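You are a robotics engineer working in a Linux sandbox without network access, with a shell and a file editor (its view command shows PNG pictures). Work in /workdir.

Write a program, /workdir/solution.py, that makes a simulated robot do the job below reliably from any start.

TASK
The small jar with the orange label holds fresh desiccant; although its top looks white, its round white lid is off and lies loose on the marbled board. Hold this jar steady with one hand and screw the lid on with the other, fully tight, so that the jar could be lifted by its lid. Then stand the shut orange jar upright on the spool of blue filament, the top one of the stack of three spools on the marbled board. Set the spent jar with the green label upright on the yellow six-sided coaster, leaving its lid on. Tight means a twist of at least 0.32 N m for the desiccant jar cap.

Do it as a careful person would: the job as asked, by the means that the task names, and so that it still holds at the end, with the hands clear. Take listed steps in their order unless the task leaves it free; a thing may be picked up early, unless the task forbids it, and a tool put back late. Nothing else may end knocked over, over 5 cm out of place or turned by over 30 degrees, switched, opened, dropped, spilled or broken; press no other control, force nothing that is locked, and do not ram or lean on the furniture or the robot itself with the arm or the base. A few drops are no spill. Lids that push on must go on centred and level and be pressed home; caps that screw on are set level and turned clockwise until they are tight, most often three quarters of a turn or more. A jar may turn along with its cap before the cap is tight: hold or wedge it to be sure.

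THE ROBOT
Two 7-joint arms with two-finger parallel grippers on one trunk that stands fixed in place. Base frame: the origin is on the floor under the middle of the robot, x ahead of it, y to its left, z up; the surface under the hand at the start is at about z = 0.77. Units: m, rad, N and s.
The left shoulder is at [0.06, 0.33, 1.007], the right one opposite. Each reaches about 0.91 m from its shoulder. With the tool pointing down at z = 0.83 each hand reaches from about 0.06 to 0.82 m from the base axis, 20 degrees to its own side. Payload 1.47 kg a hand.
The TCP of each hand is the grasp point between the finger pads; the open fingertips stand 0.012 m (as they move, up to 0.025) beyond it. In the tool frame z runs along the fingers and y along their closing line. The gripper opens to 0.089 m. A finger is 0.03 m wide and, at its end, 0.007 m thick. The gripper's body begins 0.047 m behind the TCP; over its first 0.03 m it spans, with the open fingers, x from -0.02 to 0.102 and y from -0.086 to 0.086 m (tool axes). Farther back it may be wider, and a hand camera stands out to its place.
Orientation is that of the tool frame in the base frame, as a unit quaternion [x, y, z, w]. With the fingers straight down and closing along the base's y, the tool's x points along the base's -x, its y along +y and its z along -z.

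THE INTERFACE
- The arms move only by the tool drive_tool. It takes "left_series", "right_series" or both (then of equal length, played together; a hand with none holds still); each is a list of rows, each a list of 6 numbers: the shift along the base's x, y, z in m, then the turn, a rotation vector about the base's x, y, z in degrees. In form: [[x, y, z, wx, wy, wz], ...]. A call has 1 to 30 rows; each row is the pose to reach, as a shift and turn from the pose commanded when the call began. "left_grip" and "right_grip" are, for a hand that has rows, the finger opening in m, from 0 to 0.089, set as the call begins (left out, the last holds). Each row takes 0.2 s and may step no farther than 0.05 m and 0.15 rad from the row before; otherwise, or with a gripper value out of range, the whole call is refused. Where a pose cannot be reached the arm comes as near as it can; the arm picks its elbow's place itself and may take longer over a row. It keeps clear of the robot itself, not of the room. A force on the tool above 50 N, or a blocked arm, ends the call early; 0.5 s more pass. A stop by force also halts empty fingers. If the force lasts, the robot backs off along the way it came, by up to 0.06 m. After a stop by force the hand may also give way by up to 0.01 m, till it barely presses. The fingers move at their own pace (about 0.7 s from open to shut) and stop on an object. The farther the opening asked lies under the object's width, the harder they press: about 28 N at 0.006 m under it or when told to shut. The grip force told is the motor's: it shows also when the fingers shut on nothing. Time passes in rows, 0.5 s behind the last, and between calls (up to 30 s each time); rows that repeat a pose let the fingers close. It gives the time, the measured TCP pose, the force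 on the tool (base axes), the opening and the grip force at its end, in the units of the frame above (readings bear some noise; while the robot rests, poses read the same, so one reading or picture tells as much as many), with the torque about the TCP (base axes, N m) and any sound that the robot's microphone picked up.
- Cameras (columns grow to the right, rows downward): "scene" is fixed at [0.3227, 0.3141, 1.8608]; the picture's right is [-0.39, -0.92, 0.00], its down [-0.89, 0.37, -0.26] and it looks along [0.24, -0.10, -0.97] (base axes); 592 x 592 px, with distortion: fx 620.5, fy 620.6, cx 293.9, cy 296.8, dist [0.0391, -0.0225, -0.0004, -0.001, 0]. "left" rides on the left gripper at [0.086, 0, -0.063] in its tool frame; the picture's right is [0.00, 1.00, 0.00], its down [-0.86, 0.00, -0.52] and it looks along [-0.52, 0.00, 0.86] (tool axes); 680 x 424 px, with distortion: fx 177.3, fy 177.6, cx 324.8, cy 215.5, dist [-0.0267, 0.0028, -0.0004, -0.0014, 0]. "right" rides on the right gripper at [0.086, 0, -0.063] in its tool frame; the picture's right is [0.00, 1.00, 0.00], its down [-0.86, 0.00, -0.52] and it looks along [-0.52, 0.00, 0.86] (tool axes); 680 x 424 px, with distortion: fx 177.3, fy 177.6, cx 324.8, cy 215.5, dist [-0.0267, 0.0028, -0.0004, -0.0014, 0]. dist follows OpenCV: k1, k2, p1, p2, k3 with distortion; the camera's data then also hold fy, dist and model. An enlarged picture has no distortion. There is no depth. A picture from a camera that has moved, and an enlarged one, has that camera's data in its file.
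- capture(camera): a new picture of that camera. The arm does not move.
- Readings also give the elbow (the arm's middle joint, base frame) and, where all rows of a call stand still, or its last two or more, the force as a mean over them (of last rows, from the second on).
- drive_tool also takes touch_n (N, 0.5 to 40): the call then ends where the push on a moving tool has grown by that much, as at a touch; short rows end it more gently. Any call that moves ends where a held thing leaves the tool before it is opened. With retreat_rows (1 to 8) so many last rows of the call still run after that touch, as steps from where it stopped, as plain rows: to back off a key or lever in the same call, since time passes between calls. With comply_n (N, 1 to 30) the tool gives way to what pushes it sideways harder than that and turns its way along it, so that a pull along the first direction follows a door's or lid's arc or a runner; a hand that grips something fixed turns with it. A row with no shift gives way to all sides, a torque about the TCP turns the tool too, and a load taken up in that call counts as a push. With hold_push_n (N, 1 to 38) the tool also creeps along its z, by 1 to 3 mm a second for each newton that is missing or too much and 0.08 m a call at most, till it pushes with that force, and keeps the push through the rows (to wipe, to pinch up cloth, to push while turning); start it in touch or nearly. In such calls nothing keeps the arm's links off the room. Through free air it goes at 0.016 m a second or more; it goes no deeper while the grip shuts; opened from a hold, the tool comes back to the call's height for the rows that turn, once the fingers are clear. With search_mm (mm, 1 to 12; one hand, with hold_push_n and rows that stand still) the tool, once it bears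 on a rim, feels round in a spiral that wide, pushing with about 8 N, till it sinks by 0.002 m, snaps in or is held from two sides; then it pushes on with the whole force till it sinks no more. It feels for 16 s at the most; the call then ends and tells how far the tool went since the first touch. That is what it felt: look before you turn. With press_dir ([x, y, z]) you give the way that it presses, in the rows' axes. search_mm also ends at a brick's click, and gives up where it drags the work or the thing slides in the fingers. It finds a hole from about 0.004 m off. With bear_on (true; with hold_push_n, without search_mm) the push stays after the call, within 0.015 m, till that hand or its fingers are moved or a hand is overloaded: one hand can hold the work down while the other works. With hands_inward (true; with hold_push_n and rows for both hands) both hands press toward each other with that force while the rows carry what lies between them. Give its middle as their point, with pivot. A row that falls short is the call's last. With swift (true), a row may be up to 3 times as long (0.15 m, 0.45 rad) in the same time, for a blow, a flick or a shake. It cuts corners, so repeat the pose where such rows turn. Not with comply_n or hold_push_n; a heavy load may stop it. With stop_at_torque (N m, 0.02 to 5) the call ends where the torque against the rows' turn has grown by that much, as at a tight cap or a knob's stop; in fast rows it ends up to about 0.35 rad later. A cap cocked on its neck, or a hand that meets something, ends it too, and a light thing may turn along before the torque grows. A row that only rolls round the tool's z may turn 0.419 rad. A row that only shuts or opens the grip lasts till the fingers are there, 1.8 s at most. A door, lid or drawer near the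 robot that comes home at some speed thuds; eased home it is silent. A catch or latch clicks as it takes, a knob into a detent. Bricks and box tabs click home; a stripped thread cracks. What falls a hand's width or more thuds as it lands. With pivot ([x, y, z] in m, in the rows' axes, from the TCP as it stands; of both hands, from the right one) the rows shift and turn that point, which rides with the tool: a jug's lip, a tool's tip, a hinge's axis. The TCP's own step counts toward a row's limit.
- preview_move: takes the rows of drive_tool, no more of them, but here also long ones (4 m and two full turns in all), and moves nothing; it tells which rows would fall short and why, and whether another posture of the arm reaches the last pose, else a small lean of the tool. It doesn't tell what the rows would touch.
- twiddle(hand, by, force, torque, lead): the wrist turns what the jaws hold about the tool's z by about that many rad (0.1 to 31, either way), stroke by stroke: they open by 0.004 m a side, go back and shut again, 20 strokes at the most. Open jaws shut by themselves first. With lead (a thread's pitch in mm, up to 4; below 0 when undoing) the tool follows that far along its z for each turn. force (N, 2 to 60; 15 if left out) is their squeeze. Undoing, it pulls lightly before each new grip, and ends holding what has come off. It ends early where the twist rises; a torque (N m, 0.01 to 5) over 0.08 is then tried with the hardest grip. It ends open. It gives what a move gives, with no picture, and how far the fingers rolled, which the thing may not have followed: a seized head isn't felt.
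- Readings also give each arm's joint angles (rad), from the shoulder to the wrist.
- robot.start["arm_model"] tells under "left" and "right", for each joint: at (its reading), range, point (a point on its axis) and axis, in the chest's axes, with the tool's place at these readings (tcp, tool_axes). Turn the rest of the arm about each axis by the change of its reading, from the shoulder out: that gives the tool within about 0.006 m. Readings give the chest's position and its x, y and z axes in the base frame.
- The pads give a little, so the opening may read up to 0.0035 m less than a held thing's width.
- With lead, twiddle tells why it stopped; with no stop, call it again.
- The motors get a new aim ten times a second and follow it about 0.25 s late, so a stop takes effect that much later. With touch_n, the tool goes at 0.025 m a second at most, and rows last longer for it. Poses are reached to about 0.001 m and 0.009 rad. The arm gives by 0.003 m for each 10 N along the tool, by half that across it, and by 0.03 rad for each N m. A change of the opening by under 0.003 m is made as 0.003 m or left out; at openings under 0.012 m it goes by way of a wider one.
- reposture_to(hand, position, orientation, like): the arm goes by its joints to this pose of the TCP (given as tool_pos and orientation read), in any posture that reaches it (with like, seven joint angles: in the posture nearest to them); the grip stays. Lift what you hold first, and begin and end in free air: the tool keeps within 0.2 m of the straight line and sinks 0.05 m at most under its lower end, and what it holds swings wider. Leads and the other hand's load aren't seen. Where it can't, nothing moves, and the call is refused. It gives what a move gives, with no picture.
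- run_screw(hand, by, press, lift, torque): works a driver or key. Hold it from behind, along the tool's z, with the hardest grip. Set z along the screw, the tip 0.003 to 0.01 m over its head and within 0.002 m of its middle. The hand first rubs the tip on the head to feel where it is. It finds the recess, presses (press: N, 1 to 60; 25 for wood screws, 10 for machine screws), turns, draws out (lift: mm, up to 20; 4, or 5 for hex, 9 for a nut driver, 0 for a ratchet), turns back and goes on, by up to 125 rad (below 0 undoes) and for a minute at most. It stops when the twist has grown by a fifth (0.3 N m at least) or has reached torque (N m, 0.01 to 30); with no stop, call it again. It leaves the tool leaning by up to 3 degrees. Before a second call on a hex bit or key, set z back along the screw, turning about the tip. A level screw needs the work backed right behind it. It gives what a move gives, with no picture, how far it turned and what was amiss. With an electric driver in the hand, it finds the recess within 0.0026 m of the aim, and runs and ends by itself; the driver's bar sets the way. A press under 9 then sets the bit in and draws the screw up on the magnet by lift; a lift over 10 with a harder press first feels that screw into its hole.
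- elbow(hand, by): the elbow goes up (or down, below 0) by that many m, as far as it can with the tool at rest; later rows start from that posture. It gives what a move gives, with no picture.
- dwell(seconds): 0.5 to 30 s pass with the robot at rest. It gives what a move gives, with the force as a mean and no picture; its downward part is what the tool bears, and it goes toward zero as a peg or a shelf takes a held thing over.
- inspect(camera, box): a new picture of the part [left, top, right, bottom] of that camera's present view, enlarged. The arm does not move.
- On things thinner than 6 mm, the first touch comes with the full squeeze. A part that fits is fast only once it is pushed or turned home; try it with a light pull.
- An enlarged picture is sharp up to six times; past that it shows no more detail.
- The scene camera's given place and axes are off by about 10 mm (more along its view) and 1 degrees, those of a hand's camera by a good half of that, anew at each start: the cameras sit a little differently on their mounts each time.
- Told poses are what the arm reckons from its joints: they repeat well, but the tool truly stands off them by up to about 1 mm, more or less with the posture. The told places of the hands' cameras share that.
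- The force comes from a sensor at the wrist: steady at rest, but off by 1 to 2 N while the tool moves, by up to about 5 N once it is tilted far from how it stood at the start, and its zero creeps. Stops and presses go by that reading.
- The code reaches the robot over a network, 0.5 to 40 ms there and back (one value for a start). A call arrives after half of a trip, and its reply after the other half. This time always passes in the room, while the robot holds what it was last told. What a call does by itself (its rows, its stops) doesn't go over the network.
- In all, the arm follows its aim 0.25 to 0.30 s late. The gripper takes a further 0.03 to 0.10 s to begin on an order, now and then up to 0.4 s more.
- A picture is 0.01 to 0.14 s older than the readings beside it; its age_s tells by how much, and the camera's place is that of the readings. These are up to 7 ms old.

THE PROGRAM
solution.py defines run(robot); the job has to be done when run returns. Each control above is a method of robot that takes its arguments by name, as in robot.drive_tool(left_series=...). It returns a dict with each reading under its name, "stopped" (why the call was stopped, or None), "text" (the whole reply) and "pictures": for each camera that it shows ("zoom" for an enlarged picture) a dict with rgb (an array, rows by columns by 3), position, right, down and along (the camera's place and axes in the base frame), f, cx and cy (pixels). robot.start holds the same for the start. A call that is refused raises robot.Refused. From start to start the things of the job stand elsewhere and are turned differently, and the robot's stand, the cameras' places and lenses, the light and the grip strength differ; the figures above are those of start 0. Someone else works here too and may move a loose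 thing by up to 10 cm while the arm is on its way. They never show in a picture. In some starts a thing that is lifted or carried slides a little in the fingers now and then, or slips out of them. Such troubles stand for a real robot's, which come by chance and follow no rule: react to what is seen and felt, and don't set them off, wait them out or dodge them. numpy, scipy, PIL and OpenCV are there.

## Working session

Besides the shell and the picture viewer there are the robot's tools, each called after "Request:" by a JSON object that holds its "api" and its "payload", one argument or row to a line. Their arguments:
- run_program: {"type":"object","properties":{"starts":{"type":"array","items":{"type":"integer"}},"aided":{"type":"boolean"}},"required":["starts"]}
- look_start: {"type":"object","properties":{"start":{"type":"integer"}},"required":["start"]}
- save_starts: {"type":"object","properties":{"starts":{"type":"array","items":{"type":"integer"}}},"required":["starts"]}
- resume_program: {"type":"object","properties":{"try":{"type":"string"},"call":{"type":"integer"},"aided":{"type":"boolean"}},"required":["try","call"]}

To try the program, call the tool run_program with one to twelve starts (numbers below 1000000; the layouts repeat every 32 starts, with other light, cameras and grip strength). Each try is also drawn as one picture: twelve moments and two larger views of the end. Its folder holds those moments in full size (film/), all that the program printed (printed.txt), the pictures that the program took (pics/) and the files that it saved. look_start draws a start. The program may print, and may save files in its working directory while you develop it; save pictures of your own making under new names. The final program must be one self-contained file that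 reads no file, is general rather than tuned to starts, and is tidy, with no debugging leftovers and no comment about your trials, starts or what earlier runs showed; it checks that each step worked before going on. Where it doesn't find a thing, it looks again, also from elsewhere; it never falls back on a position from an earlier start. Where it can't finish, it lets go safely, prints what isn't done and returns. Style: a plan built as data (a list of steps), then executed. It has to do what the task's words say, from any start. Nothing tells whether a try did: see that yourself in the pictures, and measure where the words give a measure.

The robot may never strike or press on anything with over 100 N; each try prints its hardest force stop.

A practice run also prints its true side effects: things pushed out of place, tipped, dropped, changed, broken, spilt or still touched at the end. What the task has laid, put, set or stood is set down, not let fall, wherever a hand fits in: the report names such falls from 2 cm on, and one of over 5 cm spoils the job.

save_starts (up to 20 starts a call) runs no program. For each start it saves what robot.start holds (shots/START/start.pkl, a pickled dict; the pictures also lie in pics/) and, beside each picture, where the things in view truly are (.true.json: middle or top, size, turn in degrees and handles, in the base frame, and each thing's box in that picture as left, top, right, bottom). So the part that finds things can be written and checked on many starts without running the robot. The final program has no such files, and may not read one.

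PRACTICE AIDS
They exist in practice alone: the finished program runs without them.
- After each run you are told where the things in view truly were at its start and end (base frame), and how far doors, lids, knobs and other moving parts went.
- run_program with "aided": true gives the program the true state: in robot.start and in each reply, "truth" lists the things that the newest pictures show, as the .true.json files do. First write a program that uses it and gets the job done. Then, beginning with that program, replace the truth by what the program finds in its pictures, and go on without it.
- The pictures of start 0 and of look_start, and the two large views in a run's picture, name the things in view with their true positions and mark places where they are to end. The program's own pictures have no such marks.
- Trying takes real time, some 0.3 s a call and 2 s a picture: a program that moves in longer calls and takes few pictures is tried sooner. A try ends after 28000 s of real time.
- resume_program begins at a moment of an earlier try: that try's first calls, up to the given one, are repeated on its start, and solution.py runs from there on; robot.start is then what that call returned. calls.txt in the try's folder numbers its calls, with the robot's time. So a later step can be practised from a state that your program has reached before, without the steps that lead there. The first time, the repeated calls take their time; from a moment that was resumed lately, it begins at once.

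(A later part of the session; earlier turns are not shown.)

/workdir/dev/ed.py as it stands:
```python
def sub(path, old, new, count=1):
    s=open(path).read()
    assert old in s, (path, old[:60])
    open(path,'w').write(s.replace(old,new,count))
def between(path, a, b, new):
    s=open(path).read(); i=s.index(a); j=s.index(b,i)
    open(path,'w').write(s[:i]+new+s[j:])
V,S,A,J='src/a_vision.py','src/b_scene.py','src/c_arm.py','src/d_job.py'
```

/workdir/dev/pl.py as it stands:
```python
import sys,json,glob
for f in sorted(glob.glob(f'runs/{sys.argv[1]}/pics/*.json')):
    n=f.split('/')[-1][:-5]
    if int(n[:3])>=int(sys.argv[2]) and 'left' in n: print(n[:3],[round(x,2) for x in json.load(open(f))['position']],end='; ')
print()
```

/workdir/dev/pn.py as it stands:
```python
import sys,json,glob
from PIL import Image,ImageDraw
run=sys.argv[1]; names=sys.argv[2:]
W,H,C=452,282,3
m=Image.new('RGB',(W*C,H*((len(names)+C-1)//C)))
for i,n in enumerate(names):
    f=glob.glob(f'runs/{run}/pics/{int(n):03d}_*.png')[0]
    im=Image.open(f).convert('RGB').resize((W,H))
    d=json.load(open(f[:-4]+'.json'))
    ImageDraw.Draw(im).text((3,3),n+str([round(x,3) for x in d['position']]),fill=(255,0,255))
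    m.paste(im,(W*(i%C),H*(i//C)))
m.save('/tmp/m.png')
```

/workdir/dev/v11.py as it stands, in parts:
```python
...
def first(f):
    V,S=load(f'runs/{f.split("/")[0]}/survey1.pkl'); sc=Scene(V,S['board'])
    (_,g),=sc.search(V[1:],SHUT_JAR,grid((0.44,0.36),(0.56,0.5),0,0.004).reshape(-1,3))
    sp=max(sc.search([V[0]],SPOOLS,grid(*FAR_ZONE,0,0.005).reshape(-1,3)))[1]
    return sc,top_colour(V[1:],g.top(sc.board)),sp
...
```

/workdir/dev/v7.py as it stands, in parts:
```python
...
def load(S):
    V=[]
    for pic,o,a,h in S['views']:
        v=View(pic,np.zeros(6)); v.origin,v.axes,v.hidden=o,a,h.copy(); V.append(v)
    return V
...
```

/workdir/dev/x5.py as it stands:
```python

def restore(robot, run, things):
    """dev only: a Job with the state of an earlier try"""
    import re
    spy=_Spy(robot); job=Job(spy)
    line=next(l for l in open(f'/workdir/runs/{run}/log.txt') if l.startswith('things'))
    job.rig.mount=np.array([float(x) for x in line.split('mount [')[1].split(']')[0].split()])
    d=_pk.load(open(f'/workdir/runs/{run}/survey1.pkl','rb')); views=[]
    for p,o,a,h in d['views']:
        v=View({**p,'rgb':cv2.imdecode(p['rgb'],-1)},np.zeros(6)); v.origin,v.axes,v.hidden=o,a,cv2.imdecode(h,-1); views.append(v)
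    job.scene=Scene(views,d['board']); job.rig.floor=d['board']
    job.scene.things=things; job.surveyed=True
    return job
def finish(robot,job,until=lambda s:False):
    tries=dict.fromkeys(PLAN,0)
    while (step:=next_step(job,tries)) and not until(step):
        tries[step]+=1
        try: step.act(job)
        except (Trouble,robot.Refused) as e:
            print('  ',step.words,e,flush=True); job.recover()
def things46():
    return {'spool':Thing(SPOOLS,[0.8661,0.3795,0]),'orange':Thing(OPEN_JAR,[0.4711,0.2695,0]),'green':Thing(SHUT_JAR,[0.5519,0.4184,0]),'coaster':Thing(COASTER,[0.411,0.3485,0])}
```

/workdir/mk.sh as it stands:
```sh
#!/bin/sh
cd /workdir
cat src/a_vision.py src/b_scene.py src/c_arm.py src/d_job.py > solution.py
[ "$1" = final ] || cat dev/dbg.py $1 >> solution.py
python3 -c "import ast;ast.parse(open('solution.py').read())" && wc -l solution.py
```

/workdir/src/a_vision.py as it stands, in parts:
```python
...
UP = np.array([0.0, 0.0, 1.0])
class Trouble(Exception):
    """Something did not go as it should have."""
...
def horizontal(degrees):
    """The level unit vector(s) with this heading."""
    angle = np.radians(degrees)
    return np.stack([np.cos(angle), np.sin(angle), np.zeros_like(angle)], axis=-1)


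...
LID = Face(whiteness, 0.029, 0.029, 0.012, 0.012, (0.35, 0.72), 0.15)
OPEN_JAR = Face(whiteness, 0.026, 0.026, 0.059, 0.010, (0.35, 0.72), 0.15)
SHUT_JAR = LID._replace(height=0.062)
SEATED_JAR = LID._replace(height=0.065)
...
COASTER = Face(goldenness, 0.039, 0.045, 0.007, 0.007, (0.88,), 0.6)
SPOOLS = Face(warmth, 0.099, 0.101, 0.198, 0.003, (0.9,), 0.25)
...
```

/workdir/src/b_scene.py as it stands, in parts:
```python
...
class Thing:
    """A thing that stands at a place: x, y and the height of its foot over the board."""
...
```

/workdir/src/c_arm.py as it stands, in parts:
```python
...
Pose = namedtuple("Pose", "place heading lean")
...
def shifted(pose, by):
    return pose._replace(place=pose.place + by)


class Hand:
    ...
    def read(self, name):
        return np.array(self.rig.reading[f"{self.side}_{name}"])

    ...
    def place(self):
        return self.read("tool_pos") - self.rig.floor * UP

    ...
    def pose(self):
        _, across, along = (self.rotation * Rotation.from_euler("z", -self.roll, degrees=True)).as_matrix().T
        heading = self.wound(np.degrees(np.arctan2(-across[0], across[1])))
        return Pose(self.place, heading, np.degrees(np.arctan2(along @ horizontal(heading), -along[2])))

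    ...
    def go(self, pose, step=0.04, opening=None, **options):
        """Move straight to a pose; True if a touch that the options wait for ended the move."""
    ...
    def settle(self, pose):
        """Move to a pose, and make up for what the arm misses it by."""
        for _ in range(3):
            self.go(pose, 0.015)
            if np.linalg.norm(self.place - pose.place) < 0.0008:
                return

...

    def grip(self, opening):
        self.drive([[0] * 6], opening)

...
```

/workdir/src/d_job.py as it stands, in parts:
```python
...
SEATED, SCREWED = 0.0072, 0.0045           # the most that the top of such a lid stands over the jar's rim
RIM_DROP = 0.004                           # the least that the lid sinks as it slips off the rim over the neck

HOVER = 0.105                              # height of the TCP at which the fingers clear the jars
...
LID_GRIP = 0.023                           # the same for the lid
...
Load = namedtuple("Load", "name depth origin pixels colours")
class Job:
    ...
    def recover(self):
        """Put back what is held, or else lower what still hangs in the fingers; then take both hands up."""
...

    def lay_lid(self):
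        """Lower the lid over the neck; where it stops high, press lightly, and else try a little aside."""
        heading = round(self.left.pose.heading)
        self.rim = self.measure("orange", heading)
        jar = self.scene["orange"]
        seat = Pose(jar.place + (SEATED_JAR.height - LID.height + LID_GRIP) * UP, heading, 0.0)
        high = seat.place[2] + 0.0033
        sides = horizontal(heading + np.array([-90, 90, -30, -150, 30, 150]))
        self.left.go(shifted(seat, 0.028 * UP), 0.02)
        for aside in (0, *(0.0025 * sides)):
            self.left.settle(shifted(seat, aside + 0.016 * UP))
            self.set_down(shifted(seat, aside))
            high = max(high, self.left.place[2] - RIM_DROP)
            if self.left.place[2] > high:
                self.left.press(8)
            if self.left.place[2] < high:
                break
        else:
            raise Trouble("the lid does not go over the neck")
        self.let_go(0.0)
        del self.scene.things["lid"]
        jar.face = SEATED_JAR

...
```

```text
truly, at the end (base frame, m): desiccant jar middle [0.84, 0.387, 1.013], turned 36.0 degrees; filament spool middle [0.865, 0.382, 0.951], turned -10.0 degrees; desiccant jar middle [0.41, 0.351, 0.822], turned -90.0 degrees; hexagon coaster middle [0.409, 0.349, 0.789], turned -83.0 degrees; first filament printer home button middle [0.544, -0.105, 0.821], slid to -0.0 (shut 0.0, open 0.003); first filament printer heat button middle [0.544, -0.131, 0.821], slid to -0.0 (shut 0.0, open 0.003); first filament printer feed button middle [0.544, -0.156, 0.821], slid to -0.0 (shut 0.0, open 0.003); memory stick middle [0.573, 0.03, 0.812], turned 90.0 degrees; desiccant jar cap middle [0.41, 0.351, 0.849], turned -90.0 degrees; first filament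 printer print button middle [0.544, -0.182, 0.821], slid to -0.0 (shut 0.0, open 0.003); first filament printer stop button middle [0.544, -0.207, 0.821], slid to -0.0 (shut 0.0, open 0.003); first filament printer file button middle [0.57, -0.21, 0.836], slid to -0.0 (shut 0.0, open 0.003); first filament printer first levelling wheel middle [0.67, 0.035, 0.853], turned to 0.0 degrees (shut -90.0, open 90.0); first filament printer head middle [0.696, 0.07, 0.945], slid to 0.0 (shut 0.0, open 0.235); first filament printer second levelling wheel middle [0.67, -0.141, 0.853], turned to 0.0 degrees (shut -90.0, open 90.0); first filament printer power switch middle [0.655, -0.198, 0.838], turned to -9.0 degrees (shut -9.0, open 9.0)
truly, parts that move: first filament printer home button slides from 0 (shut) to 3 (open) mm: -0 at the start, -0 to -0 on the way, -0 at the end; first filament printer heat button slides from 0 (shut) to 3 (open) mm: -0 at the start, -0 to -0 on the way, -0 at the end; first filament printer feed button slides from 0 (shut) to 3 (open) mm: -0 at the start, -0 to -0 on the way, -0 at the end; first filament printer print button slides from 0 (shut) to 3 (open) mm: -0 at the start, -0 to -0 on the way, -0 at the end; first filament printer stop button slides from 0 (shut) to 3 (open) mm: -0 at the start, -0 to -0 on the way, -0 at the end; first filament printer file button slides from 0 (shut) to 3 (open) mm: -0 at the start, -0 to -0 on the way, -0 at the end; first filament printer first levelling wheel turns from -90 (shut) to 90 (open) degrees: 0 at the start, 0 to 0 on the way, 0 at the end; first filament printer head slides from 0 (shut) to 235 (open) mm: 0 at the start, 0 to 0 on the way, 0 at the end
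the lid is tight after 266 degrees, at 0.52 N m
all done

start 79: the program ran to its end; ended at 310 s after 253 calls; force stops 0; side effects: none; picture: runs/039_start79/film.png
truly, at the start (base frame, m): desiccant jar middle [0.397, 0.265, 0.815], turned -14.0 degrees; filament spool middle [0.865, 0.382, 0.951], turned -10.0 degrees; desiccant jar middle [0.55, 0.42, 0.815], turned -90.0 degrees; hexagon coaster middle [0.481, 0.535, 0.789], turned 79.0 degrees; first filament printer head middle [0.696, 0.07, 0.945], slid to 0.0 (shut 0.0, open 0.235); memory stick middle [0.573, 0.03, 0.812], turned 90.0 degrees; first filament printer home button middle [0.544, -0.105, 0.821], slid to -0.0 (shut 0.0, open 0.003); desiccant jar cap middle [0.44, 0.2, 0.792], turned -90.0 degrees; first filament printer heat button middle [0.544, -0.131, 0.821], slid to -0.0 (shut 0.0, open 0.003); first filament printer feed button middle [0.544, -0.156, 0.821], slid to -0.0 (shut 0.0, open 0.003); first filament printer feed tube middle [0.747, -0.025, 0.977]; first filament printer first levelling wheel middle [0.67, 0.035, 0.853], turned to 0.0 degrees (shut -90.0, open 90.0); first filament printer gantry middle [0.757, 0.029, 0.962], slid to -0.0004 (shut -0.012, open 0.2); first filament printer print button middle [0.544, -0.182, 0.821], slid to -0.0 (shut 0.0, open 0.003); first filament printer extruder lever middle [0.781, 0.065, 1.011], turned to 0.0 degrees (shut 0.0, open 40.0); first filament printer stop button middle [0.544, -0.207, 0.821], slid to -0.0 (shut 0.0, open 0.003)
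truly, at the end (base frame, m): desiccant jar middle [0.836, 0.388, 1.013], turned 68.0 degrees; filament spool middle [0.865, 0.382, 0.951], turned -10.0 degrees; desiccant jar middle [0.481, 0.538, 0.822], turned -96.0 degrees; hexagon coaster middle [0.48, 0.538, 0.789], turned 79.0 degrees; first filament printer home button middle [0.544, -0.105, 0.821], slid to -0.0 (shut 0.0, open 0.003); first filament printer heat button middle [0.544, -0.131, 0.821], slid to -0.0 (shut 0.0, open 0.003); first filament printer feed button middle [0.544, -0.156, 0.821], slid to -0.0 (shut 0.0, open 0.003); memory stick middle [0.573, 0.03, 0.812], turned 90.0 degrees; first filament printer print button middle [0.544, -0.182, 0.821], slid to -0.0 (shut 0.0, open 0.003); first filament printer stop button middle [0.544, -0.207, 0.821], slid to -0.0 (shut 0.0, open 0.003); desiccant jar cap middle [0.481, 0.538, 0.849], turned -95.0 degrees; first filament printer file button middle [0.57, -0.21, 0.836], slid to -0.0 (shut 0.0, open 0.003); first filament printer first levelling wheel middle [0.67, 0.035, 0.853], turned to 0.0 degrees (shut -90.0, open 90.0); first filament printer head middle [0.696, 0.07, 0.945], slid to 0.0 (shut 0.0, open 0.235); first filament printer second levelling wheel middle [0.67, -0.141, 0.853], turned to 0.0 degrees (shut -90.0, open 90.0); first filament printer power switch middle [0.655, -0.198, 0.838], turned to -9.0 degrees (shut -9.0, open 9.0)
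truly, parts that move: first filament printer head slides from 0 (shut) to 235 (open) mm: 0 at the start, 0 to 0 on the way, 0 at the end; first filament printer home button slides from 0 (shut) to 3 (open) mm: -0 at the start, -0 to -0 on the way, -0 at the end; first filament printer heat button slides from 0 (shut) to 3 (open) mm: -0 at the start, -0 to -0 on the way, -0 at the end; first filament printer feed button slides from 0 (shut) to 3 (open) mm: -0 at the start, -0 to -0 on the way, -0 at the end; first filament printer first levelling wheel turns from -90 (shut) to 90 (open) degrees: 0 at the start, 0 to 0 on the way, 0 at the end; first filament printer gantry slides from -12 (shut) to 200 (open) mm: -0.4 at the start, -0.4 to -0.4 on the way, -0.4 at the end; first filament printer print button slides from 0 (shut) to 3 (open) mm: -0 at the start, -0 to -0 on the way, -0 at the end; first filament printer extruder lever turns from 0 (shut) to 40 (open) degrees: 0 at the start, 0 to 0 on the way, 0 at the end
the lid is tight after 263 degrees, at 0.50 N m
stand the orange jar on the blue spool: stopped in row 4 (left hand): the held thing left the tool; the commanded pose is now the measured one
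set the green jar on the coaster: the green jar has slid in the fingers
all done

start 80: the program ran to its end; ended at 231 s after 191 calls; force stops 0; side effects: none; picture: runs/039_start80/film.png
truly, at the start (base frame, m): desiccant jar middle [0.447, 0.331, 0.815], turned 151.0 degrees; filament spool middle [0.815, 0.382, 0.951], turned -10.0 degrees; desiccant jar middle [0.5, 0.42, 0.815], turned -90.0 degrees; hexagon coaster middle [0.466, 0.554, 0.789], turned -173.0 degrees; desiccant jar cap middle [0.5, 0.42, 0.842], turned -90.0 degrees; first filament printer head middle [0.646, 0.07, 0.945], slid to 0.0 (shut 0.0, open 0.235); desktop computer power button middle [0.26, 0.776, 0.891], slid to -0.0 (shut 0.0, open 0.003); first filament printer home button middle [0.494, -0.105, 0.821], slid to -0.0 (shut 0.0, open 0.003); first filament printer feed tube middle [0.697, -0.025, 0.977]; memory stick middle [0.523, 0.03, 0.812], turned 90.0 degrees
truly, at the end (base frame, m): desiccant jar middle [0.788, 0.387, 1.013], turned -70.0 degrees; filament spool middle [0.815, 0.382, 0.951], turned -10.0 degrees; desiccant jar middle [0.467, 0.553, 0.822], turned -90.0 degrees; hexagon coaster middle [0.466, 0.554, 0.789], turned -173.0 degrees; first filament printer home button middle [0.494, -0.105, 0.821], slid to -0.0 (shut 0.0, open 0.003); first filament printer heat button middle [0.494, -0.131, 0.821], slid to -0.0 (shut 0.0, open 0.003); first filament printer feed button middle [0.494, -0.156, 0.821], slid to -0.0 (shut 0.0, open 0.003); memory stick middle [0.523, 0.03, 0.812], turned 90.0 degrees; first filament printer print button middle [0.494, -0.182, 0.821], slid to -0.0 (shut 0.0, open 0.003); first filament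 printer stop button middle [0.494, -0.207, 0.821], slid to -0.0 (shut 0.0, open 0.003); first filament printer file button middle [0.52, -0.21, 0.836], slid to -0.0 (shut 0.0, open 0.003); first filament printer first levelling wheel middle [0.62, 0.035, 0.853], turned to 0.0 degrees (shut -90.0, open 90.0); desiccant jar cap middle [0.467, 0.553, 0.849], turned -90.0 degrees; first filament printer head middle [0.646, 0.07, 0.945], slid to 0.0 (shut 0.0, open 0.235); first filament printer power switch middle [0.605, -0.198, 0.838], turned to -9.0 degrees (shut -9.0, open 9.0); first filament printer feed tube middle [0.697, -0.025, 0.977]
truly, parts that move: first filament printer head slides from 0 (shut) to 235 (open) mm: 0 at the start, 0 to 0 on the way, 0 at the end; desktop computer power button slides from 0 (shut) to 3 (open) mm: -0 at the start, -0 to -0 on the way, -0 at the end; first filament printer home button slides from 0 (shut) to 3 (open) mm: -0 at the start, -0 to -0 on the way, -0 at the end; first filament printer heat button slides from 0 (shut) to 3 (open) mm: -0 at the start, -0 to -0 on the way, -0 at the end; first filament printer feed button slides from 0 (shut) to 3 (open) mm: -0 at the start, -0 to -0 on the way, -0 at the end; first filament printer print button slides from 0 (shut) to 3 (open) mm: -0 at the start, -0 to -0 on the way, -0 at the end; first filament printer stop button slides from 0 (shut) to 3 (open) mm: -0 at the start, -0 to -0 on the way, -0 at the end; first filament printer file button slides from 0 (shut) to 3 (open) mm: -0 at the start, -0 to -0 on the way, -0 at the end
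the lid is tight after 264 degrees, at 0.51 N m
all done

start 81: the program ran to its end; ended at 250 s after 198 calls; force stops 0; side effects: none; picture: runs/039_start81/film.png
truly, at the start (base frame, m): desiccant jar middle [0.373, 0.365, 0.815], turned 18.0 degrees; filament spool middle [0.815, 0.382, 0.951], turned -10.0 degrees; desiccant jar middle [0.5, 0.42, 0.815], turned -90.0 degrees; hexagon coaster middle [0.396, 0.551, 0.789], turned -60.0 degrees; desiccant jar cap middle [0.5, 0.42, 0.842], turned -90.0 degrees; first filament printer head middle [0.646, 0.07, 0.945], slid to 0.0 (shut 0.0, open 0.235); first filament printer home button middle [0.494, -0.105, 0.821], slid to -0.0 (shut 0.0, open 0.003); memory stick middle [0.523, 0.03, 0.812], turned 90.0 degrees; first filament printer heat button middle [0.494, -0.131, 0.821], slid to -0.0 (shut 0.0, open 0.003); first filament printer feed tube middle [0.697, -0.025, 0.977]; desktop computer power button middle [0.26, 0.776, 0.891], slid to -0.0 (shut 0.0, open 0.003); first filament printer feed button middle [0.494, -0.156, 0.821], slid to -0.0 (shut 0.0, open 0.003); desiccant jar cap middle [0.39, 0.2, 0.792], turned -90.0 degrees; first filament printer gantry middle [0.707, 0.029, 0.962], slid to -0.0004 (shut -0.012, open 0.2); first filament printer print button middle [0.494, -0.182, 0.821], slid to -0.0 (shut 0.0, open 0.003); first filament printer first levelling wheel middle [0.62, 0.035, 0.853], turned to 0.0 degrees (shut -90.0, open 90.0)
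truly, at the end (base frame, m): desiccant jar middle [0.789, 0.387, 1.013], turned 76.0 degrees; filament spool middle [0.815, 0.382, 0.951], turned -10.0 degrees; desiccant jar middle [0.397, 0.551, 0.822], turned -91.0 degrees; hexagon coaster middle [0.396, 0.551, 0.789], turned -60.0 degrees; first filament printer home button middle [0.494, -0.105, 0.821], slid to -0.0 (shut 0.0, open 0.003); first filament printer heat button middle [0.494, -0.131, 0.821], slid to -0.0 (shut 0.0, open 0.003); first filament printer feed button middle [0.494, -0.156, 0.821], slid to -0.0 (shut 0.0, open 0.003); memory stick middle [0.523, 0.03, 0.812], turned 90.0 degrees; first filament printer print button middle [0.494, -0.182, 0.821], slid to -0.0 (shut 0.0, open 0.003); first filament printer stop button middle [0.494, -0.207, 0.821], slid to -0.0 (shut 0.0, open 0.003); first filament printer file button middle [0.52, -0.21, 0.836], slid to -0.0 (shut 0.0, open 0.003); desiccant jar cap middle [0.397, 0.551, 0.849], turned -91.0 degrees; first filament printer first levelling wheel middle [0.62, 0.035, 0.853], turned to 0.0 degrees (shut -90.0, open 90.0); first filament printer head middle [0.646, 0.07, 0.945], slid to 0.0 (shut 0.0, open 0.235); first filament printer second levelling wheel middle [0.62, -0.141, 0.853], turned to 0.0 degrees (shut -90.0, open 90.0); first filament printer power switch middle [0.605, -0.198, 0.838], turned to -9.0 degrees (shut -9.0, open 9.0)
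truly, parts that move: first filament printer head slides from 0 (shut) to 235 (open) mm: 0 at the start, 0 to 0 on the way, 0 at the end; first filament printer home button slides from 0 (shut) to 3 (open) mm: -0 at the start, -0 to -0 on the way, -0 at the end; first filament printer heat button slides from 0 (shut) to 3 (open) mm: -0 at the start, -0 to -0 on the way, -0 at the end; desktop computer power button slides from 0 (shut) to 3 (open) mm: -0 at the start, -0 to -0 on the way, -0 at the end; first filament printer feed button slides from 0 (shut) to 3 (open) mm: -0 at the start, -0 to -0 on the way, -0 at the end; first filament printer gantry slides from -12 (shut) to 200 (open) mm: -0.4 at the start, -0.4 to -0.4 on the way, -0.4 at the end; first filament printer print button slides from 0 (shut) to 3 (open) mm: -0 at the start, -0 to -0 on the way, -0 at the end; first filament printer first levelling wheel turns from -90 (shut) to 90 (open) degrees: 0 at the start, 0 to 0 on the way, 0 at the end
the lid is tight after 267 degrees, at 0.51 N m
set the green jar on the coaster: the green jar has slid in the fingers
all done

start 82: the program ran to its end; ended at 232 s after 190 calls; force stops 0; side effects: none; picture: runs/039_start82/film.png
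truly, at the start (base frame, m): desiccant jar middle [0.344, 0.365, 0.815], turned -145.0 degrees; filament spool middle [0.765, 0.432, 0.951], turned -10.0 degrees; desiccant jar middle [0.45, 0.47, 0.815], turned -90.0 degrees; hexagon coaster middle [0.421, 0.564, 0.789], turned 179.0 degrees; desiccant jar cap middle [0.45, 0.47, 0.842], turned -90.0 degrees; first filament printer head middle [0.596, 0.12, 0.945], slid to 0.0 (shut 0.0, open 0.235); first filament printer feed tube middle [0.647, 0.025, 0.977]; filament spool middle [0.699, 0.235, 1.379], turned -90.0 degrees; first filament printer extruder lever middle [0.681, 0.115, 1.011], turned to 0.0 degrees (shut 0.0, open 40.0); first filament printer gantry middle [0.657, 0.079, 0.962], slid to -0.0004 (shut -0.012, open 0.2); first filament printer home button middle [0.444, -0.055, 0.821], slid to -0.0 (shut 0.0, open 0.003); memory stick middle [0.473, 0.08, 0.812], turned 90.0 degrees; first filament printer heat button middle [0.444, -0.081, 0.821], slid to -0.0 (shut 0.0, open 0.003); first filament printer first levelling wheel middle [0.57, 0.085, 0.853], turned to 0.0 degrees (shut -90.0, open 90.0); first filament printer wiring loom middle [0.628, 0.272, 0.857]; first filament printer feed button middle [0.444, -0.106, 0.821], slid to -0.0 (shut 0.0, open 0.003)
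truly, at the end (base frame, m): desiccant jar middle [0.736, 0.434, 1.013], turned -63.0 degrees; filament spool middle [0.765, 0.432, 0.951], turned -10.0 degrees; desiccant jar middle [0.423, 0.564, 0.822], turned -90.0 degrees; hexagon coaster middle [0.421, 0.564, 0.789], turned 179.0 degrees; first filament printer home button middle [0.444, -0.055, 0.821], slid to -0.0 (shut 0.0, open 0.003); first filament printer heat button middle [0.444, -0.081, 0.821], slid to -0.0 (shut 0.0, open 0.003); first filament printer feed button middle [0.444, -0.106, 0.821], slid to -0.0 (shut 0.0, open 0.003); first filament printer print button middle [0.444, -0.132, 0.821], slid to -0.0 (shut 0.0, open 0.003); first filament printer stop button middle [0.444, -0.157, 0.821], slid to -0.0 (shut 0.0, open 0.003); first filament printer file button middle [0.47, -0.16, 0.836], slid to -0.0 (shut 0.0, open 0.003); memory stick middle [0.473, 0.08, 0.812], turned 90.0 degrees; first filament printer second levelling wheel middle [0.57, -0.091, 0.853], turned to 0.0 degrees (shut -90.0, open 90.0); first filament printer power switch middle [0.555, -0.148, 0.838], turned to -9.0 degrees (shut -9.0, open 9.0); first filament printer first levelling wheel middle [0.57, 0.085, 0.853], turned to 0.0 degrees (shut -90.0, open 90.0); first filament printer head middle [0.596, 0.12, 0.945], slid to 0.0 (shut 0.0, open 0.235); first filament printer feed tube middle [0.647, 0.025, 0.977]
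truly, parts that move: first filament printer head slides from 0 (shut) to 235 (open) mm: 0 at the start, 0 to 0 on the way, 0 at the end; first filament printer extruder lever turns from 0 (shut) to 40 (open) degrees: 0 at the start, 0 to 0 on the way, 0 at the end; first filament printer gantry slides from -12 (shut) to 200 (open) mm: -0.4 at the start, -0.4 to -0.4 on the way, -0.4 at the end; first filament printer home button slides from 0 (shut) to 3 (open) mm: -0 at the start, -0 to -0 on the way, -0 at the end; first filament printer heat button slides from 0 (shut) to 3 (open) mm: -0 at the start, -0 to -0 on the way, -0 at the end; first filament printer first levelling wheel turns from -90 (shut) to 90 (open) degrees: 0 at the start, 0 to 0 on the way, 0 at the end; first filament printer feed button slides from 0 (shut) to 3 (open) mm: -0 at the start, -0 to -0 on the way, -0 at the end; first filament printer print button slides from 0 (shut) to 3 (open) mm: -0 at the start, -0 to -0 on the way, -0 at the end
the lid is tight after 265 degrees, at 0.54 N m
all done

start 83: the program ran to its end; ended at 300 s after 228 calls; force stops 0; side effects: none; picture: runs/039_start83/film.png
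truly, at the start (base frame, m): desiccant jar middle [0.425, 0.272, 0.815], turned -137.0 degrees; filament spool middle [0.865, 0.382, 0.951], turned -10.0 degrees; desiccant jar middle [0.55, 0.42, 0.815], turned -90.0 degrees; hexagon coaster middle [0.427, 0.406, 0.789], turned 3.0 degrees; desiccant jar cap middle [0.55, 0.42, 0.842], turned -90.0 degrees; desktop computer power button middle [0.31, 0.776, 0.891], slid to -0.0 (shut 0.0, open 0.003); next key middle [0.23, 0.629, 0.791], slid to -0.0 (shut 0.0, open 0.003); down key middle [0.203, 0.629, 0.791], slid to -0.0 (shut 0.0, open 0.003); save key middle [0.23, 0.667, 0.791], slid to -0.0 (shut 0.0, open 0.003); up key middle [0.203, 0.648, 0.791], slid to -0.0 (shut 0.0, open 0.003); back key middle [0.177, 0.629, 0.791], slid to -0.0 (shut 0.0, open 0.003); desiccant jar cap middle [0.44, 0.2, 0.792], turned -90.0 degrees; lock key middle [0.23, 0.686, 0.791], slid to -0.0 (shut 0.0, open 0.003); paste key middle [0.203, 0.667, 0.791], slid to -0.0 (shut 0.0, open 0.003)
truly, at the end (base frame, m): desiccant jar middle [0.835, 0.388, 1.013], turned 32.0 degrees; filament spool middle [0.865, 0.382, 0.951], turned -10.0 degrees; desiccant jar middle [0.427, 0.407, 0.822], turned -94.0 degrees; hexagon coaster middle [0.427, 0.406, 0.789], turned 3.0 degrees; first filament printer home button middle [0.544, -0.105, 0.821], slid to -0.0 (shut 0.0, open 0.003); first filament printer heat button middle [0.544, -0.131, 0.821], slid to -0.0 (shut 0.0, open 0.003); desiccant jar cap middle [0.427, 0.407, 0.849], turned -94.0 degrees; first filament printer feed button middle [0.544, -0.156, 0.821], slid to -0.0 (shut 0.0, open 0.003); memory stick middle [0.573, 0.03, 0.812], turned 90.0 degrees; first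 filament printer print button middle [0.544, -0.182, 0.821], slid to -0.0 (shut 0.0, open 0.003); first filament printer stop button middle [0.544, -0.207, 0.821], slid to -0.0 (shut 0.0, open 0.003); first filament printer file button middle [0.57, -0.21, 0.836], slid to -0.0 (shut 0.0, open 0.003); first filament printer first levelling wheel middle [0.67, 0.035, 0.853], turned to 0.0 degrees (shut -90.0, open 90.0); first filament printer head middle [0.696, 0.07, 0.945], slid to 0.0 (shut 0.0, open 0.235); first filament printer second levelling wheel middle [0.67, -0.141, 0.853], turned to 0.0 degrees (shut -90.0, open 90.0); first filament printer power switch middle [0.655, -0.198, 0.838], turned to -9.0 degrees (shut -9.0, open 9.0)
truly, parts that move: desktop computer power button slides from 0 (shut) to 3 (open) mm: -0 at the start, -0 to -0 on the way, -0 at the end; next key slides from 0 (shut) to 3 (open) mm: -0 at the start, -0 to -0 on the way, -0 at the end; down key slides from 0 (shut) to 3 (open) mm: -0 at the start, -0 to -0 on the way, -0 at the end; save key slides from 0 (shut) to 3 (open) mm: -0 at the start, -0 to -0 on the way, -0 at the end; up key slides from 0 (shut) to 3 (open) mm: -0 at the start, -0 to -0 on the way, -0 at the end; back key slides from 0 (shut) to 3 (open) mm: -0 at the start, -0 to -0 on the way, -0 at the end; lock key slides from 0 (shut) to 3 (open) mm: -0 at the start, -0 to -0 on the way, -0 at the end; paste key slides from 0 (shut) to 3 (open) mm: -0 at the start, -0 to -0 on the way, -0 at the end
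the lid is tight after 266 degrees, at 0.57 N m
stand the orange jar on the blue spool: stopped in row 10 (left hand): the held thing left the tool; the commanded pose is now the measured one
stand the orange jar on the blue spool: the orange jar has slid in the fingers
all done
```

```bash
cd /workdir && cp solution.py final_039.py && rm -rf src_bak_039 && cp -r src src_bak_039 && python3 - <<'E'
from PIL import Image, ImageDraw
import glob
m=Image.new('RGB',(4*340,3*340))
for i,s in enumerate(range(72,84)):
    f=sorted(glob.glob(f'runs/039_start{s}/film/*.png'))[-1]
    im=Image.open(f).convert('RGB').resize((340,340))
    ImageDraw.Draw(im).text((4,4),str(s),fill=(255,0,255))
    m.paste(im,(340*(i%4),340*(i//4)))
m.save('/tmp/ends.png')
E
python3 dev/pl.py 039_start79 140 | cut -c1-700; python3 dev/pl.py 039_start83 110 | cut -c1-900; python3 dev/pl.py 039_start73 20 | cut -c1-900
```

```text
142 [0.47, 0.29, 0.96]; 146 [0.43, 0.39, 0.89]; 150 [0.43, 0.39, 0.82]; 152 [0.43, 0.39, 0.86]; 160 [0.31, 0.45, 1.08]; 162 [0.46, 0.58, 1.1]; 164 [0.56, 0.42, 1.1]; 166 [0.75, 0.43, 1.25]; 169 [0.43, 0.4, 1.05]; 171 [0.37, 0.3, 1.09]; 176 [0.55, 0.29, 0.96]; 180 [0.61, 0.38, 0.89]; 183 [0.61, 0.38, 0.82]; 185 [0.61, 0.38, 0.86]; 188 [0.62, 0.45, 0.88]; 190 [0.59, 0.44, 0.9]; 192 [0.59, 0.44, 1.06]; 194 [0.74, 0.41, 1.06]; 195 [0.73, 0.41, 1.06]; 197 [0.74, 0.41, 1.02]; 201 [0.73, 0.41, 1.09]; 206 [0.55, 0.42, 0.96]; 210 [0.52, 0.5, 0.95]; 214 [0.52, 0.5, 0.88]; 216 [0.52, 0.5, 0.92]; 219 [0.47, 0.55, 0.93]; 229 [0.31, 0.45, 1.08]; 231 [0.46, 0.58, 1.1]; 233 [0.56, 0.41, 1.1]; 236 [0.75, 0.4
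115 [0.43, 0.27, 0.96]; 120 [0.43, 0.27, 0.96]; 125 [0.49, 0.35, 0.89]; 128 [0.49, 0.35, 0.82]; 130 [0.49, 0.35, 0.86]; 138 [0.31, 0.45, 1.08]; 141 [0.46, 0.58, 1.1]; 143 [0.56, 0.42, 1.1]; 145 [0.75, 0.43, 1.25]; 148 [0.43, 0.4, 1.05]; 150 [0.37, 0.3, 1.09]; 155 [0.5, 0.3, 0.96]; 159 [0.59, 0.35, 0.89]; 163 [0.59, 0.35, 0.82]; 165 [0.59, 0.35, 0.86]; 173 [0.31, 0.45, 1.08]; 175 [0.46, 0.58, 1.1]; 177 [0.56, 0.42, 1.1]; 179 [0.75, 0.43, 1.25]; 182 [0.43, 0.4, 1.05]; 184 [0.37, 0.3, 1.09]; 189 [0.5, 0.3, 0.96]; 193 [0.59, 0.36, 0.89]; 196 [0.59, 0.36, 0.82]; 198 [0.59, 0.36, 0.86]; 200 [0.62, 0.46, 0.88]; 203 [0.59, 0.44, 0.9]; 205 [0.59, 0.44, 1.06]; 207 [0.73, 0.41, 1.06]; 208 [0.73, 0.41, 1.06]; 210 [0.73, 0.41, 1.02]; 213 [0.73, 0.41, 1.09]; 219 [0.55, 0.42, 0.96]; 223 [0.52, 0.5, 0.95]; 226 [0.52, 0.5, 0.88]; 228 [0.52, 0.5, 0.92]; 231 [0.42, 0.43, 0.93]; 232 [0.42, 0.43, 0.93]; 234 
024 [0.44, 0.2, 0.96]; 028 [0.4, 0.28, 0.96]; 034 [0.4, 0.28, 0.87]; 036 [0.4, 0.27, 0.89]; 040 [0.45, 0.33, 0.96]; 041 [0.45, 0.33, 0.96]; 046 [0.41, 0.4, 0.93]; 053 [0.41, 0.4, 0.93]; 059 [0.41, 0.4, 0.93]; 065 [0.41, 0.4, 0.93]; 072 [0.41, 0.4, 0.93]; 078 [0.41, 0.4, 0.93]; 084 [0.41, 0.4, 0.93]; 098 [0.31, 0.45, 1.07]; 100 [0.46, 0.58, 1.1]; 103 [0.56, 0.42, 1.1]; 105 [0.75, 0.43, 1.25]; 108 [0.43, 0.4, 1.05]; 110 [0.37, 0.29, 1.09]; 115 [0.44, 0.2, 0.96]; 119 [0.41, 0.28, 0.95]; 123 [0.41, 0.28, 0.88]; 125 [0.41, 0.28, 0.92]; 128 [0.44, 0.33, 0.92]; 131 [0.44, 0.33, 0.89]; 134 [0.44, 0.33, 0.95]; 137 [0.47, 0.25, 0.96]; 142 [0.49, 0.36, 1.01]; 146 [0.49, 0.36, 1.01]; 150 [0.49, 0.36, 1.01]; 196 [0.47, 0.25, 0.96]; 201 [0.47, 0.25, 0.96]; 205 [0.43, 0.35, 0.89]; 209 [0.43, 0.35, 0.82]; 211 [0.44, 0.35, 0.86]; 213 [0.59, 0.44, 0.9]; 215 [0.59, 0.44, 1.06]; 217 [0.73, 0.41, 1.06]; 218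 
```

View /tmp/ends.png

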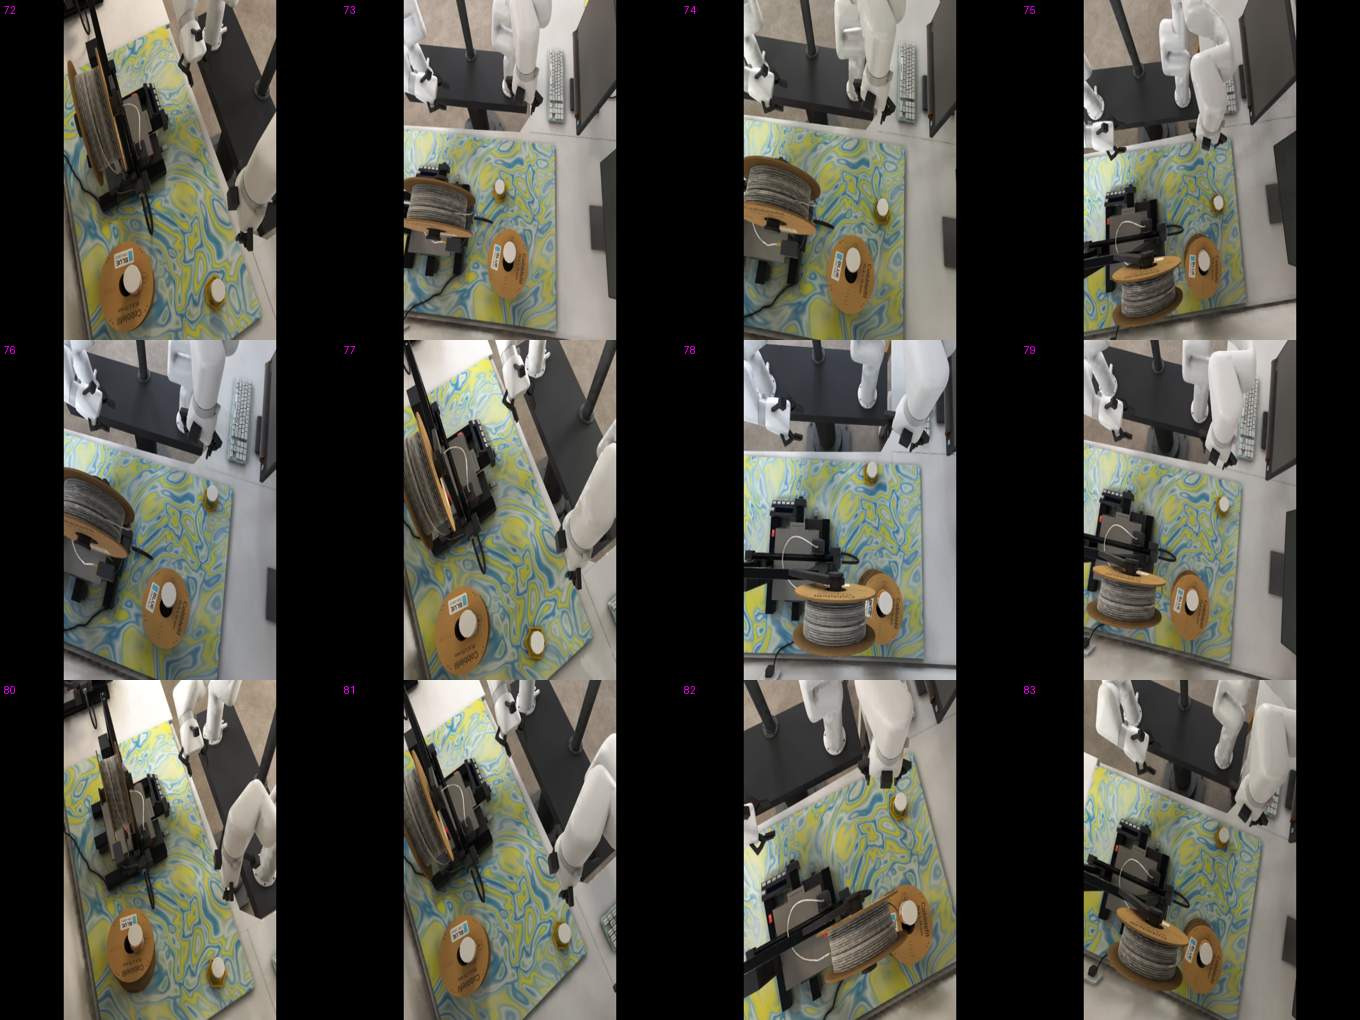

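```bash
cd /workdir && python3 dev/pn.py 039_start79 152 160 180 && cp /tmp/m.png /tmp/a.png && python3 dev/pn.py 039_start83 130 138 165 && cp /tmp/m.png /tmp/b.png && python3 dev/pn.py 039_start73 34 40 46 53 84 98 && python3 -c "
from PIL import Image
I=[Image.open('/tmp/%s.png'%n) for n in 'abm']
m=Image.new('RGB',(I[0].width,sum(i.height for i in I))); y=0
for i in I: m.paste(i,(0,y)); y+=i.height
m.save('/tmp/m.png')"; for n in 034 046 053 059 065 072 078 084; do python3 -c "import json;print($((10#$n)),json.load(open('runs/039_start73/pics/${n}_left.json'))['position'])"; done
```

```text
34 [0.3965, 0.2758, 0.8722]
46 [0.4118, 0.399, 0.9301]
53 [0.4086, 0.3977, 0.9299]
59 [0.4141, 0.4003, 0.9301]
65 [0.4117, 0.3967, 0.93]
72 [0.409, 0.4, 0.9299]
78 [0.414, 0.3972, 0.93]
84 [0.4116, 0.4014, 0.93]
```

View /tmp/m.png

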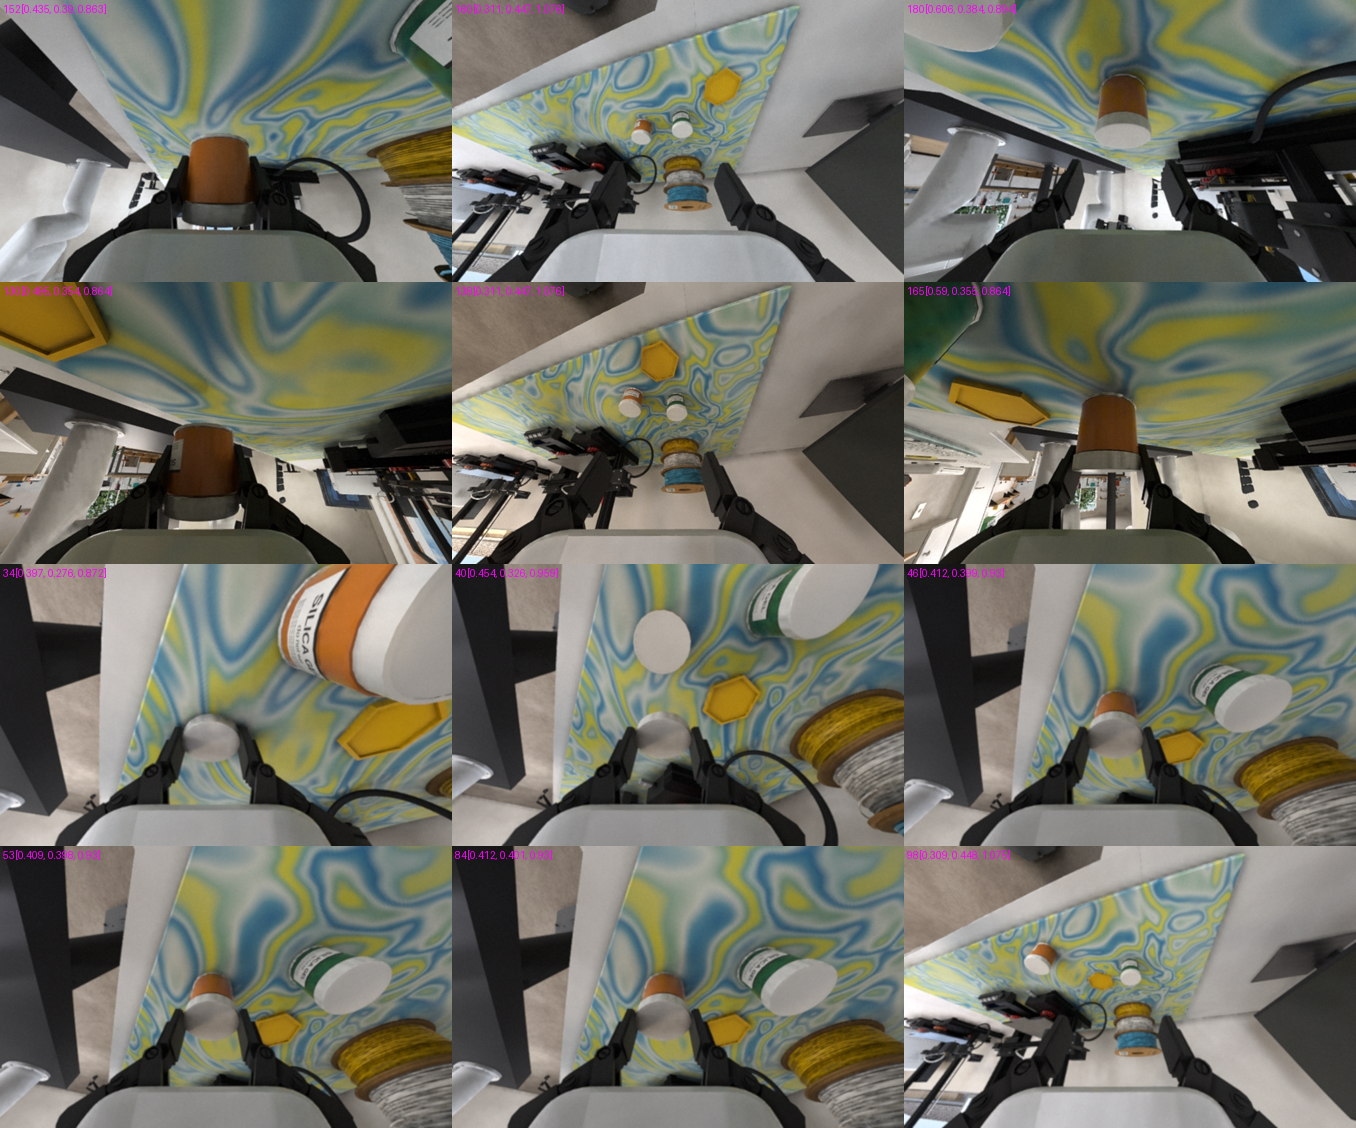

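```bash
cd /workdir && python3 - <<'E'
exec(open('dev/ed.py').read())
sub(A,'''    def grip(self, opening):
''','''    def weigh(self):
        """The downward pull on the resting hand."""
        self.rig.reading = self.rig.robot.dwell(seconds=1.5)
        return -self.read("wrist_force")[2]

    def grip(self, opening):
''')
between(J,'    def lay_lid(self):','        else:\n            raise Trouble("the lid does not go over the neck")','''    def lay_lid(self):
        """Lower the lid over the neck, pressing lightly and shifting a little, till it sinks or the jar clings."""
        heading = round(self.left.pose.heading)
        self.rim = self.measure("orange", heading)
        jar = self.scene["orange"]
        seat = Pose(jar.place + (SEATED_JAR.height - LID.height + LID_GRIP) * UP, heading, 0.0)
        high, weights = seat.place[2] + 0.0033, []
        sides = horizontal(heading + np.array([-90, 90, -30, -150, 30, 150]))
        self.left.go(shifted(seat, 0.028 * UP), 0.02)
        for aside in (0, *(0.0025 * sides)):
            self.left.settle(shifted(seat, aside + 0.016 * UP))
            weights.append(self.left.weigh())
            self.set_down(shifted(seat, aside))
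            high = max(high, self.left.place[2] - RIM_DROP)
            if self.left.place[2] > high:
                self.left.press(8)
            if self.left.place[2] < high or weights[-1] > weights[0] + JAR_PULL:
                break
''')
l='RIM_DROP = 0.004                           # the least that the lid sinks as it slips off the rim over the neck\n'
sub(J,l,l+'JAR_PULL = 0.5                             # N: the least pull of a jar that clings to its lifted lid\n')
E
cat > dev/x8.py <<'E'

def run(robot):
    T={'spool':Thing(SPOOLS,[0.865,0.382,0]),'orange':Thing(OPEN_JAR,[0.455,0.323,0]),'green':Thing(SHUT_JAR,[0.55,0.42,0]),'coaster':Thing(COASTER,[0.597,0.303,0]),'lid':Thing(LID,[0.44,0.2,0])}
    job=restore(robot,'020_start41',T); job.rig.floor=0.7861; job.rig.mount=np.zeros(6)
    job.load=Load('lid',LID_GRIP,Pose(np.array([0.44,0.2,0.023]),job.left.pose.heading,0.),None,None)
    def show(w): print(w,(1000*job.left.place).round(1),job.left.read('wrist_force'))
    sd=job.set_down; pr=job.left.press; we=job.left.weigh
    def set_down(p): sd(p); show('touch')
    def press(f): pr(f); show('  press')
    def weigh():
        r=we(); print('weigh',r,[we() for _ in range(2)]); return r
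    job.set_down=set_down; job.left.press=press; job.left.weigh=weigh
    m=job.measure; first=[1]
    def measure(name,liked):
        if first:
            first.pop(); job.scene['orange'].place[:2]=PLACE; return 0.059
        return m(name,liked)
    job.measure=measure
    try: job.lay_lid(); print('let go')
    except Trouble as e: print(e); job.recover()
_p=np.array([0.4118,0.399]); _d=__import__('json').load(open('/workdir/runs/039_start73/pics/046_left.json'))
_x=-0.86*np.array(_d['down'])-0.52*np.array(_d['along'])
PLACE=_p-0.086*_x[:2]/np.linalg.norm(_x[:2])
E
./mk.sh "dev/x5.py dev/x8.py"; sed -n 30,40p runs/039_start73/calls.txt | tr '\n' ';'
```

```text
1422 solution.py
30 47.0 s drive_tool;31 47.0 s capture;32 47.0 s preview_move;33 48.8 s drive_tool;34 48.8 s capture;35 48.8 s capture;36 48.8 s inspect;37 50.6 s drive_tool;38 51.6 s drive_tool;39 53.1 s drive_tool;40 53.2 s capture;
```

Request:
{"api": "resume_program", "payload": {
  "try": "039_start73",
  "call": 36
}}

```text
start 73: the program ran to its end; ended at 78 s after 17 calls; force stops 0; side effects: none; picture: runs/040_start73/film.png
truly, at the start (base frame, m): desiccant jar middle [0.455, 0.323, 0.815], turned -36.0 degrees; filament spool middle [0.865, 0.382, 0.951], turned -10.0 degrees; desiccant jar middle [0.55, 0.42, 0.815], turned -90.0 degrees; hexagon coaster middle [0.597, 0.303, 0.789], turned -37.0 degrees; first filament printer head middle [0.696, 0.07, 0.945], slid to 0.0 (shut 0.0, open 0.235); desiccant jar cap middle [0.44, 0.2, 0.792], turned -90.0 degrees; memory stick middle [0.573, 0.03, 0.812], turned 90.0 degrees; first filament printer home button middle [0.544, -0.105, 0.821], slid to -0.0 (shut 0.0, open 0.003); desktop computer power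 button middle [0.31, 0.776, 0.891], slid to -0.0 (shut 0.0, open 0.003); first filament printer heat button middle [0.544, -0.131, 0.821], slid to -0.0 (shut 0.0, open 0.003); first filament printer first levelling wheel middle [0.67, 0.035, 0.853], turned to 0.0 degrees (shut -90.0, open 90.0); desiccant jar cap middle [0.55, 0.42, 0.842], turned -90.0 degrees; first filament printer feed tube middle [0.747, -0.025, 0.977]; first filament printer feed button middle [0.544, -0.156, 0.821], slid to -0.0 (shut 0.0, open 0.003); first filament printer gantry middle [0.757, 0.029, 0.962], slid to -0.0004 (shut -0.012, open 0.2); first filament printer extruder lever middle [0.781, 0.065, 1.011], turned to 0.0 degrees (shut 0.0, open 40.0)
truly, at the end (base frame, m): desiccant jar middle [0.454, 0.322, 0.815], turned -36.0 degrees; filament spool middle [0.865, 0.382, 0.951], turned -10.0 degrees; desiccant jar middle [0.55, 0.42, 0.815], turned -90.0 degrees; hexagon coaster middle [0.597, 0.303, 0.789], turned -37.0 degrees; desiccant jar cap middle [0.454, 0.322, 0.845], turned -86.0 degrees; desiccant jar cap middle [0.55, 0.42, 0.842], turned -90.0 degrees; first filament printer wiring loom middle [0.728, 0.223, 0.857]; first filament printer home button middle [0.544, -0.105, 0.821], slid to -0.0 (shut 0.0, open 0.003); first filament printer heat button middle [0.544, -0.131, 0.821], slid to -0.0 (shut 0.0, open 0.003); first filament printer feed button middle [0.544, -0.156, 0.821], slid to -0.0 (shut 0.0, open 0.003); memory stick middle [0.573, 0.03, 0.812], turned 90.0 degrees; first filament printer print button middle [0.544, -0.182, 0.821], slid to -0.0 (shut 0.0, open 0.003); first filament printer stop button middle [0.544, -0.207, 0.821], slid to -0.0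 (shut 0.0, open 0.003); first filament printer file button middle [0.57, -0.21, 0.836], slid to -0.0 (shut 0.0, open 0.003); first filament printer head middle [0.696, 0.07, 0.945], slid to 0.0 (shut 0.0, open 0.235); first filament printer first levelling wheel middle [0.67, 0.035, 0.853], turned to 0.0 degrees (shut -90.0, open 90.0)
truly, parts that move: first filament printer head slides from 0 (shut) to 235 (open) mm: 0 at the start, 0 to 0 on the way, 0 at the end; first filament printer home button slides from 0 (shut) to 3 (open) mm: -0 at the start, -0 to -0 on the way, -0 at the end; desktop computer power button slides from 0 (shut) to 3 (open) mm: -0 at the start, -0 to -0 on the way, -0 at the end; first filament printer heat button slides from 0 (shut) to 3 (open) mm: -0 at the start, -0 to -0 on the way, -0 at the end; first filament printer first levelling wheel turns from -90 (shut) to 90 (open) degrees: 0 at the start, 0 to 0 on the way, 0 at the end; first filament printer feed button slides from 0 (shut) to 3 (open) mm: -0 at the start, -0 to -0 on the way, -0 at the end; first filament printer gantry slides from -12 (shut) to 200 (open) mm: -0.4 at the start, -0.4 to -0.4 on the way, -0.4 at the end; first filament printer extruder lever turns from 0 (shut) to 40 (open) degrees: 0 at the start, 0 to 0 on the way, 0 at the end
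weigh -0.2 [np.float64(-0.2), np.float64(-0.4)]
touch [454.7 324.1  80.2] [0.1 0.  0.5]
  press [455.9 324.   80.3] [-1.3  0.2  7.9]
weigh 0.9 [np.float64(0.8), np.float64(0.9)]
touch [452.3 323.5  80.3] [-0.4  0.   1.1]
  press [454.  323.6  80.5] [-1.8  0.2  7.8]
let go
```

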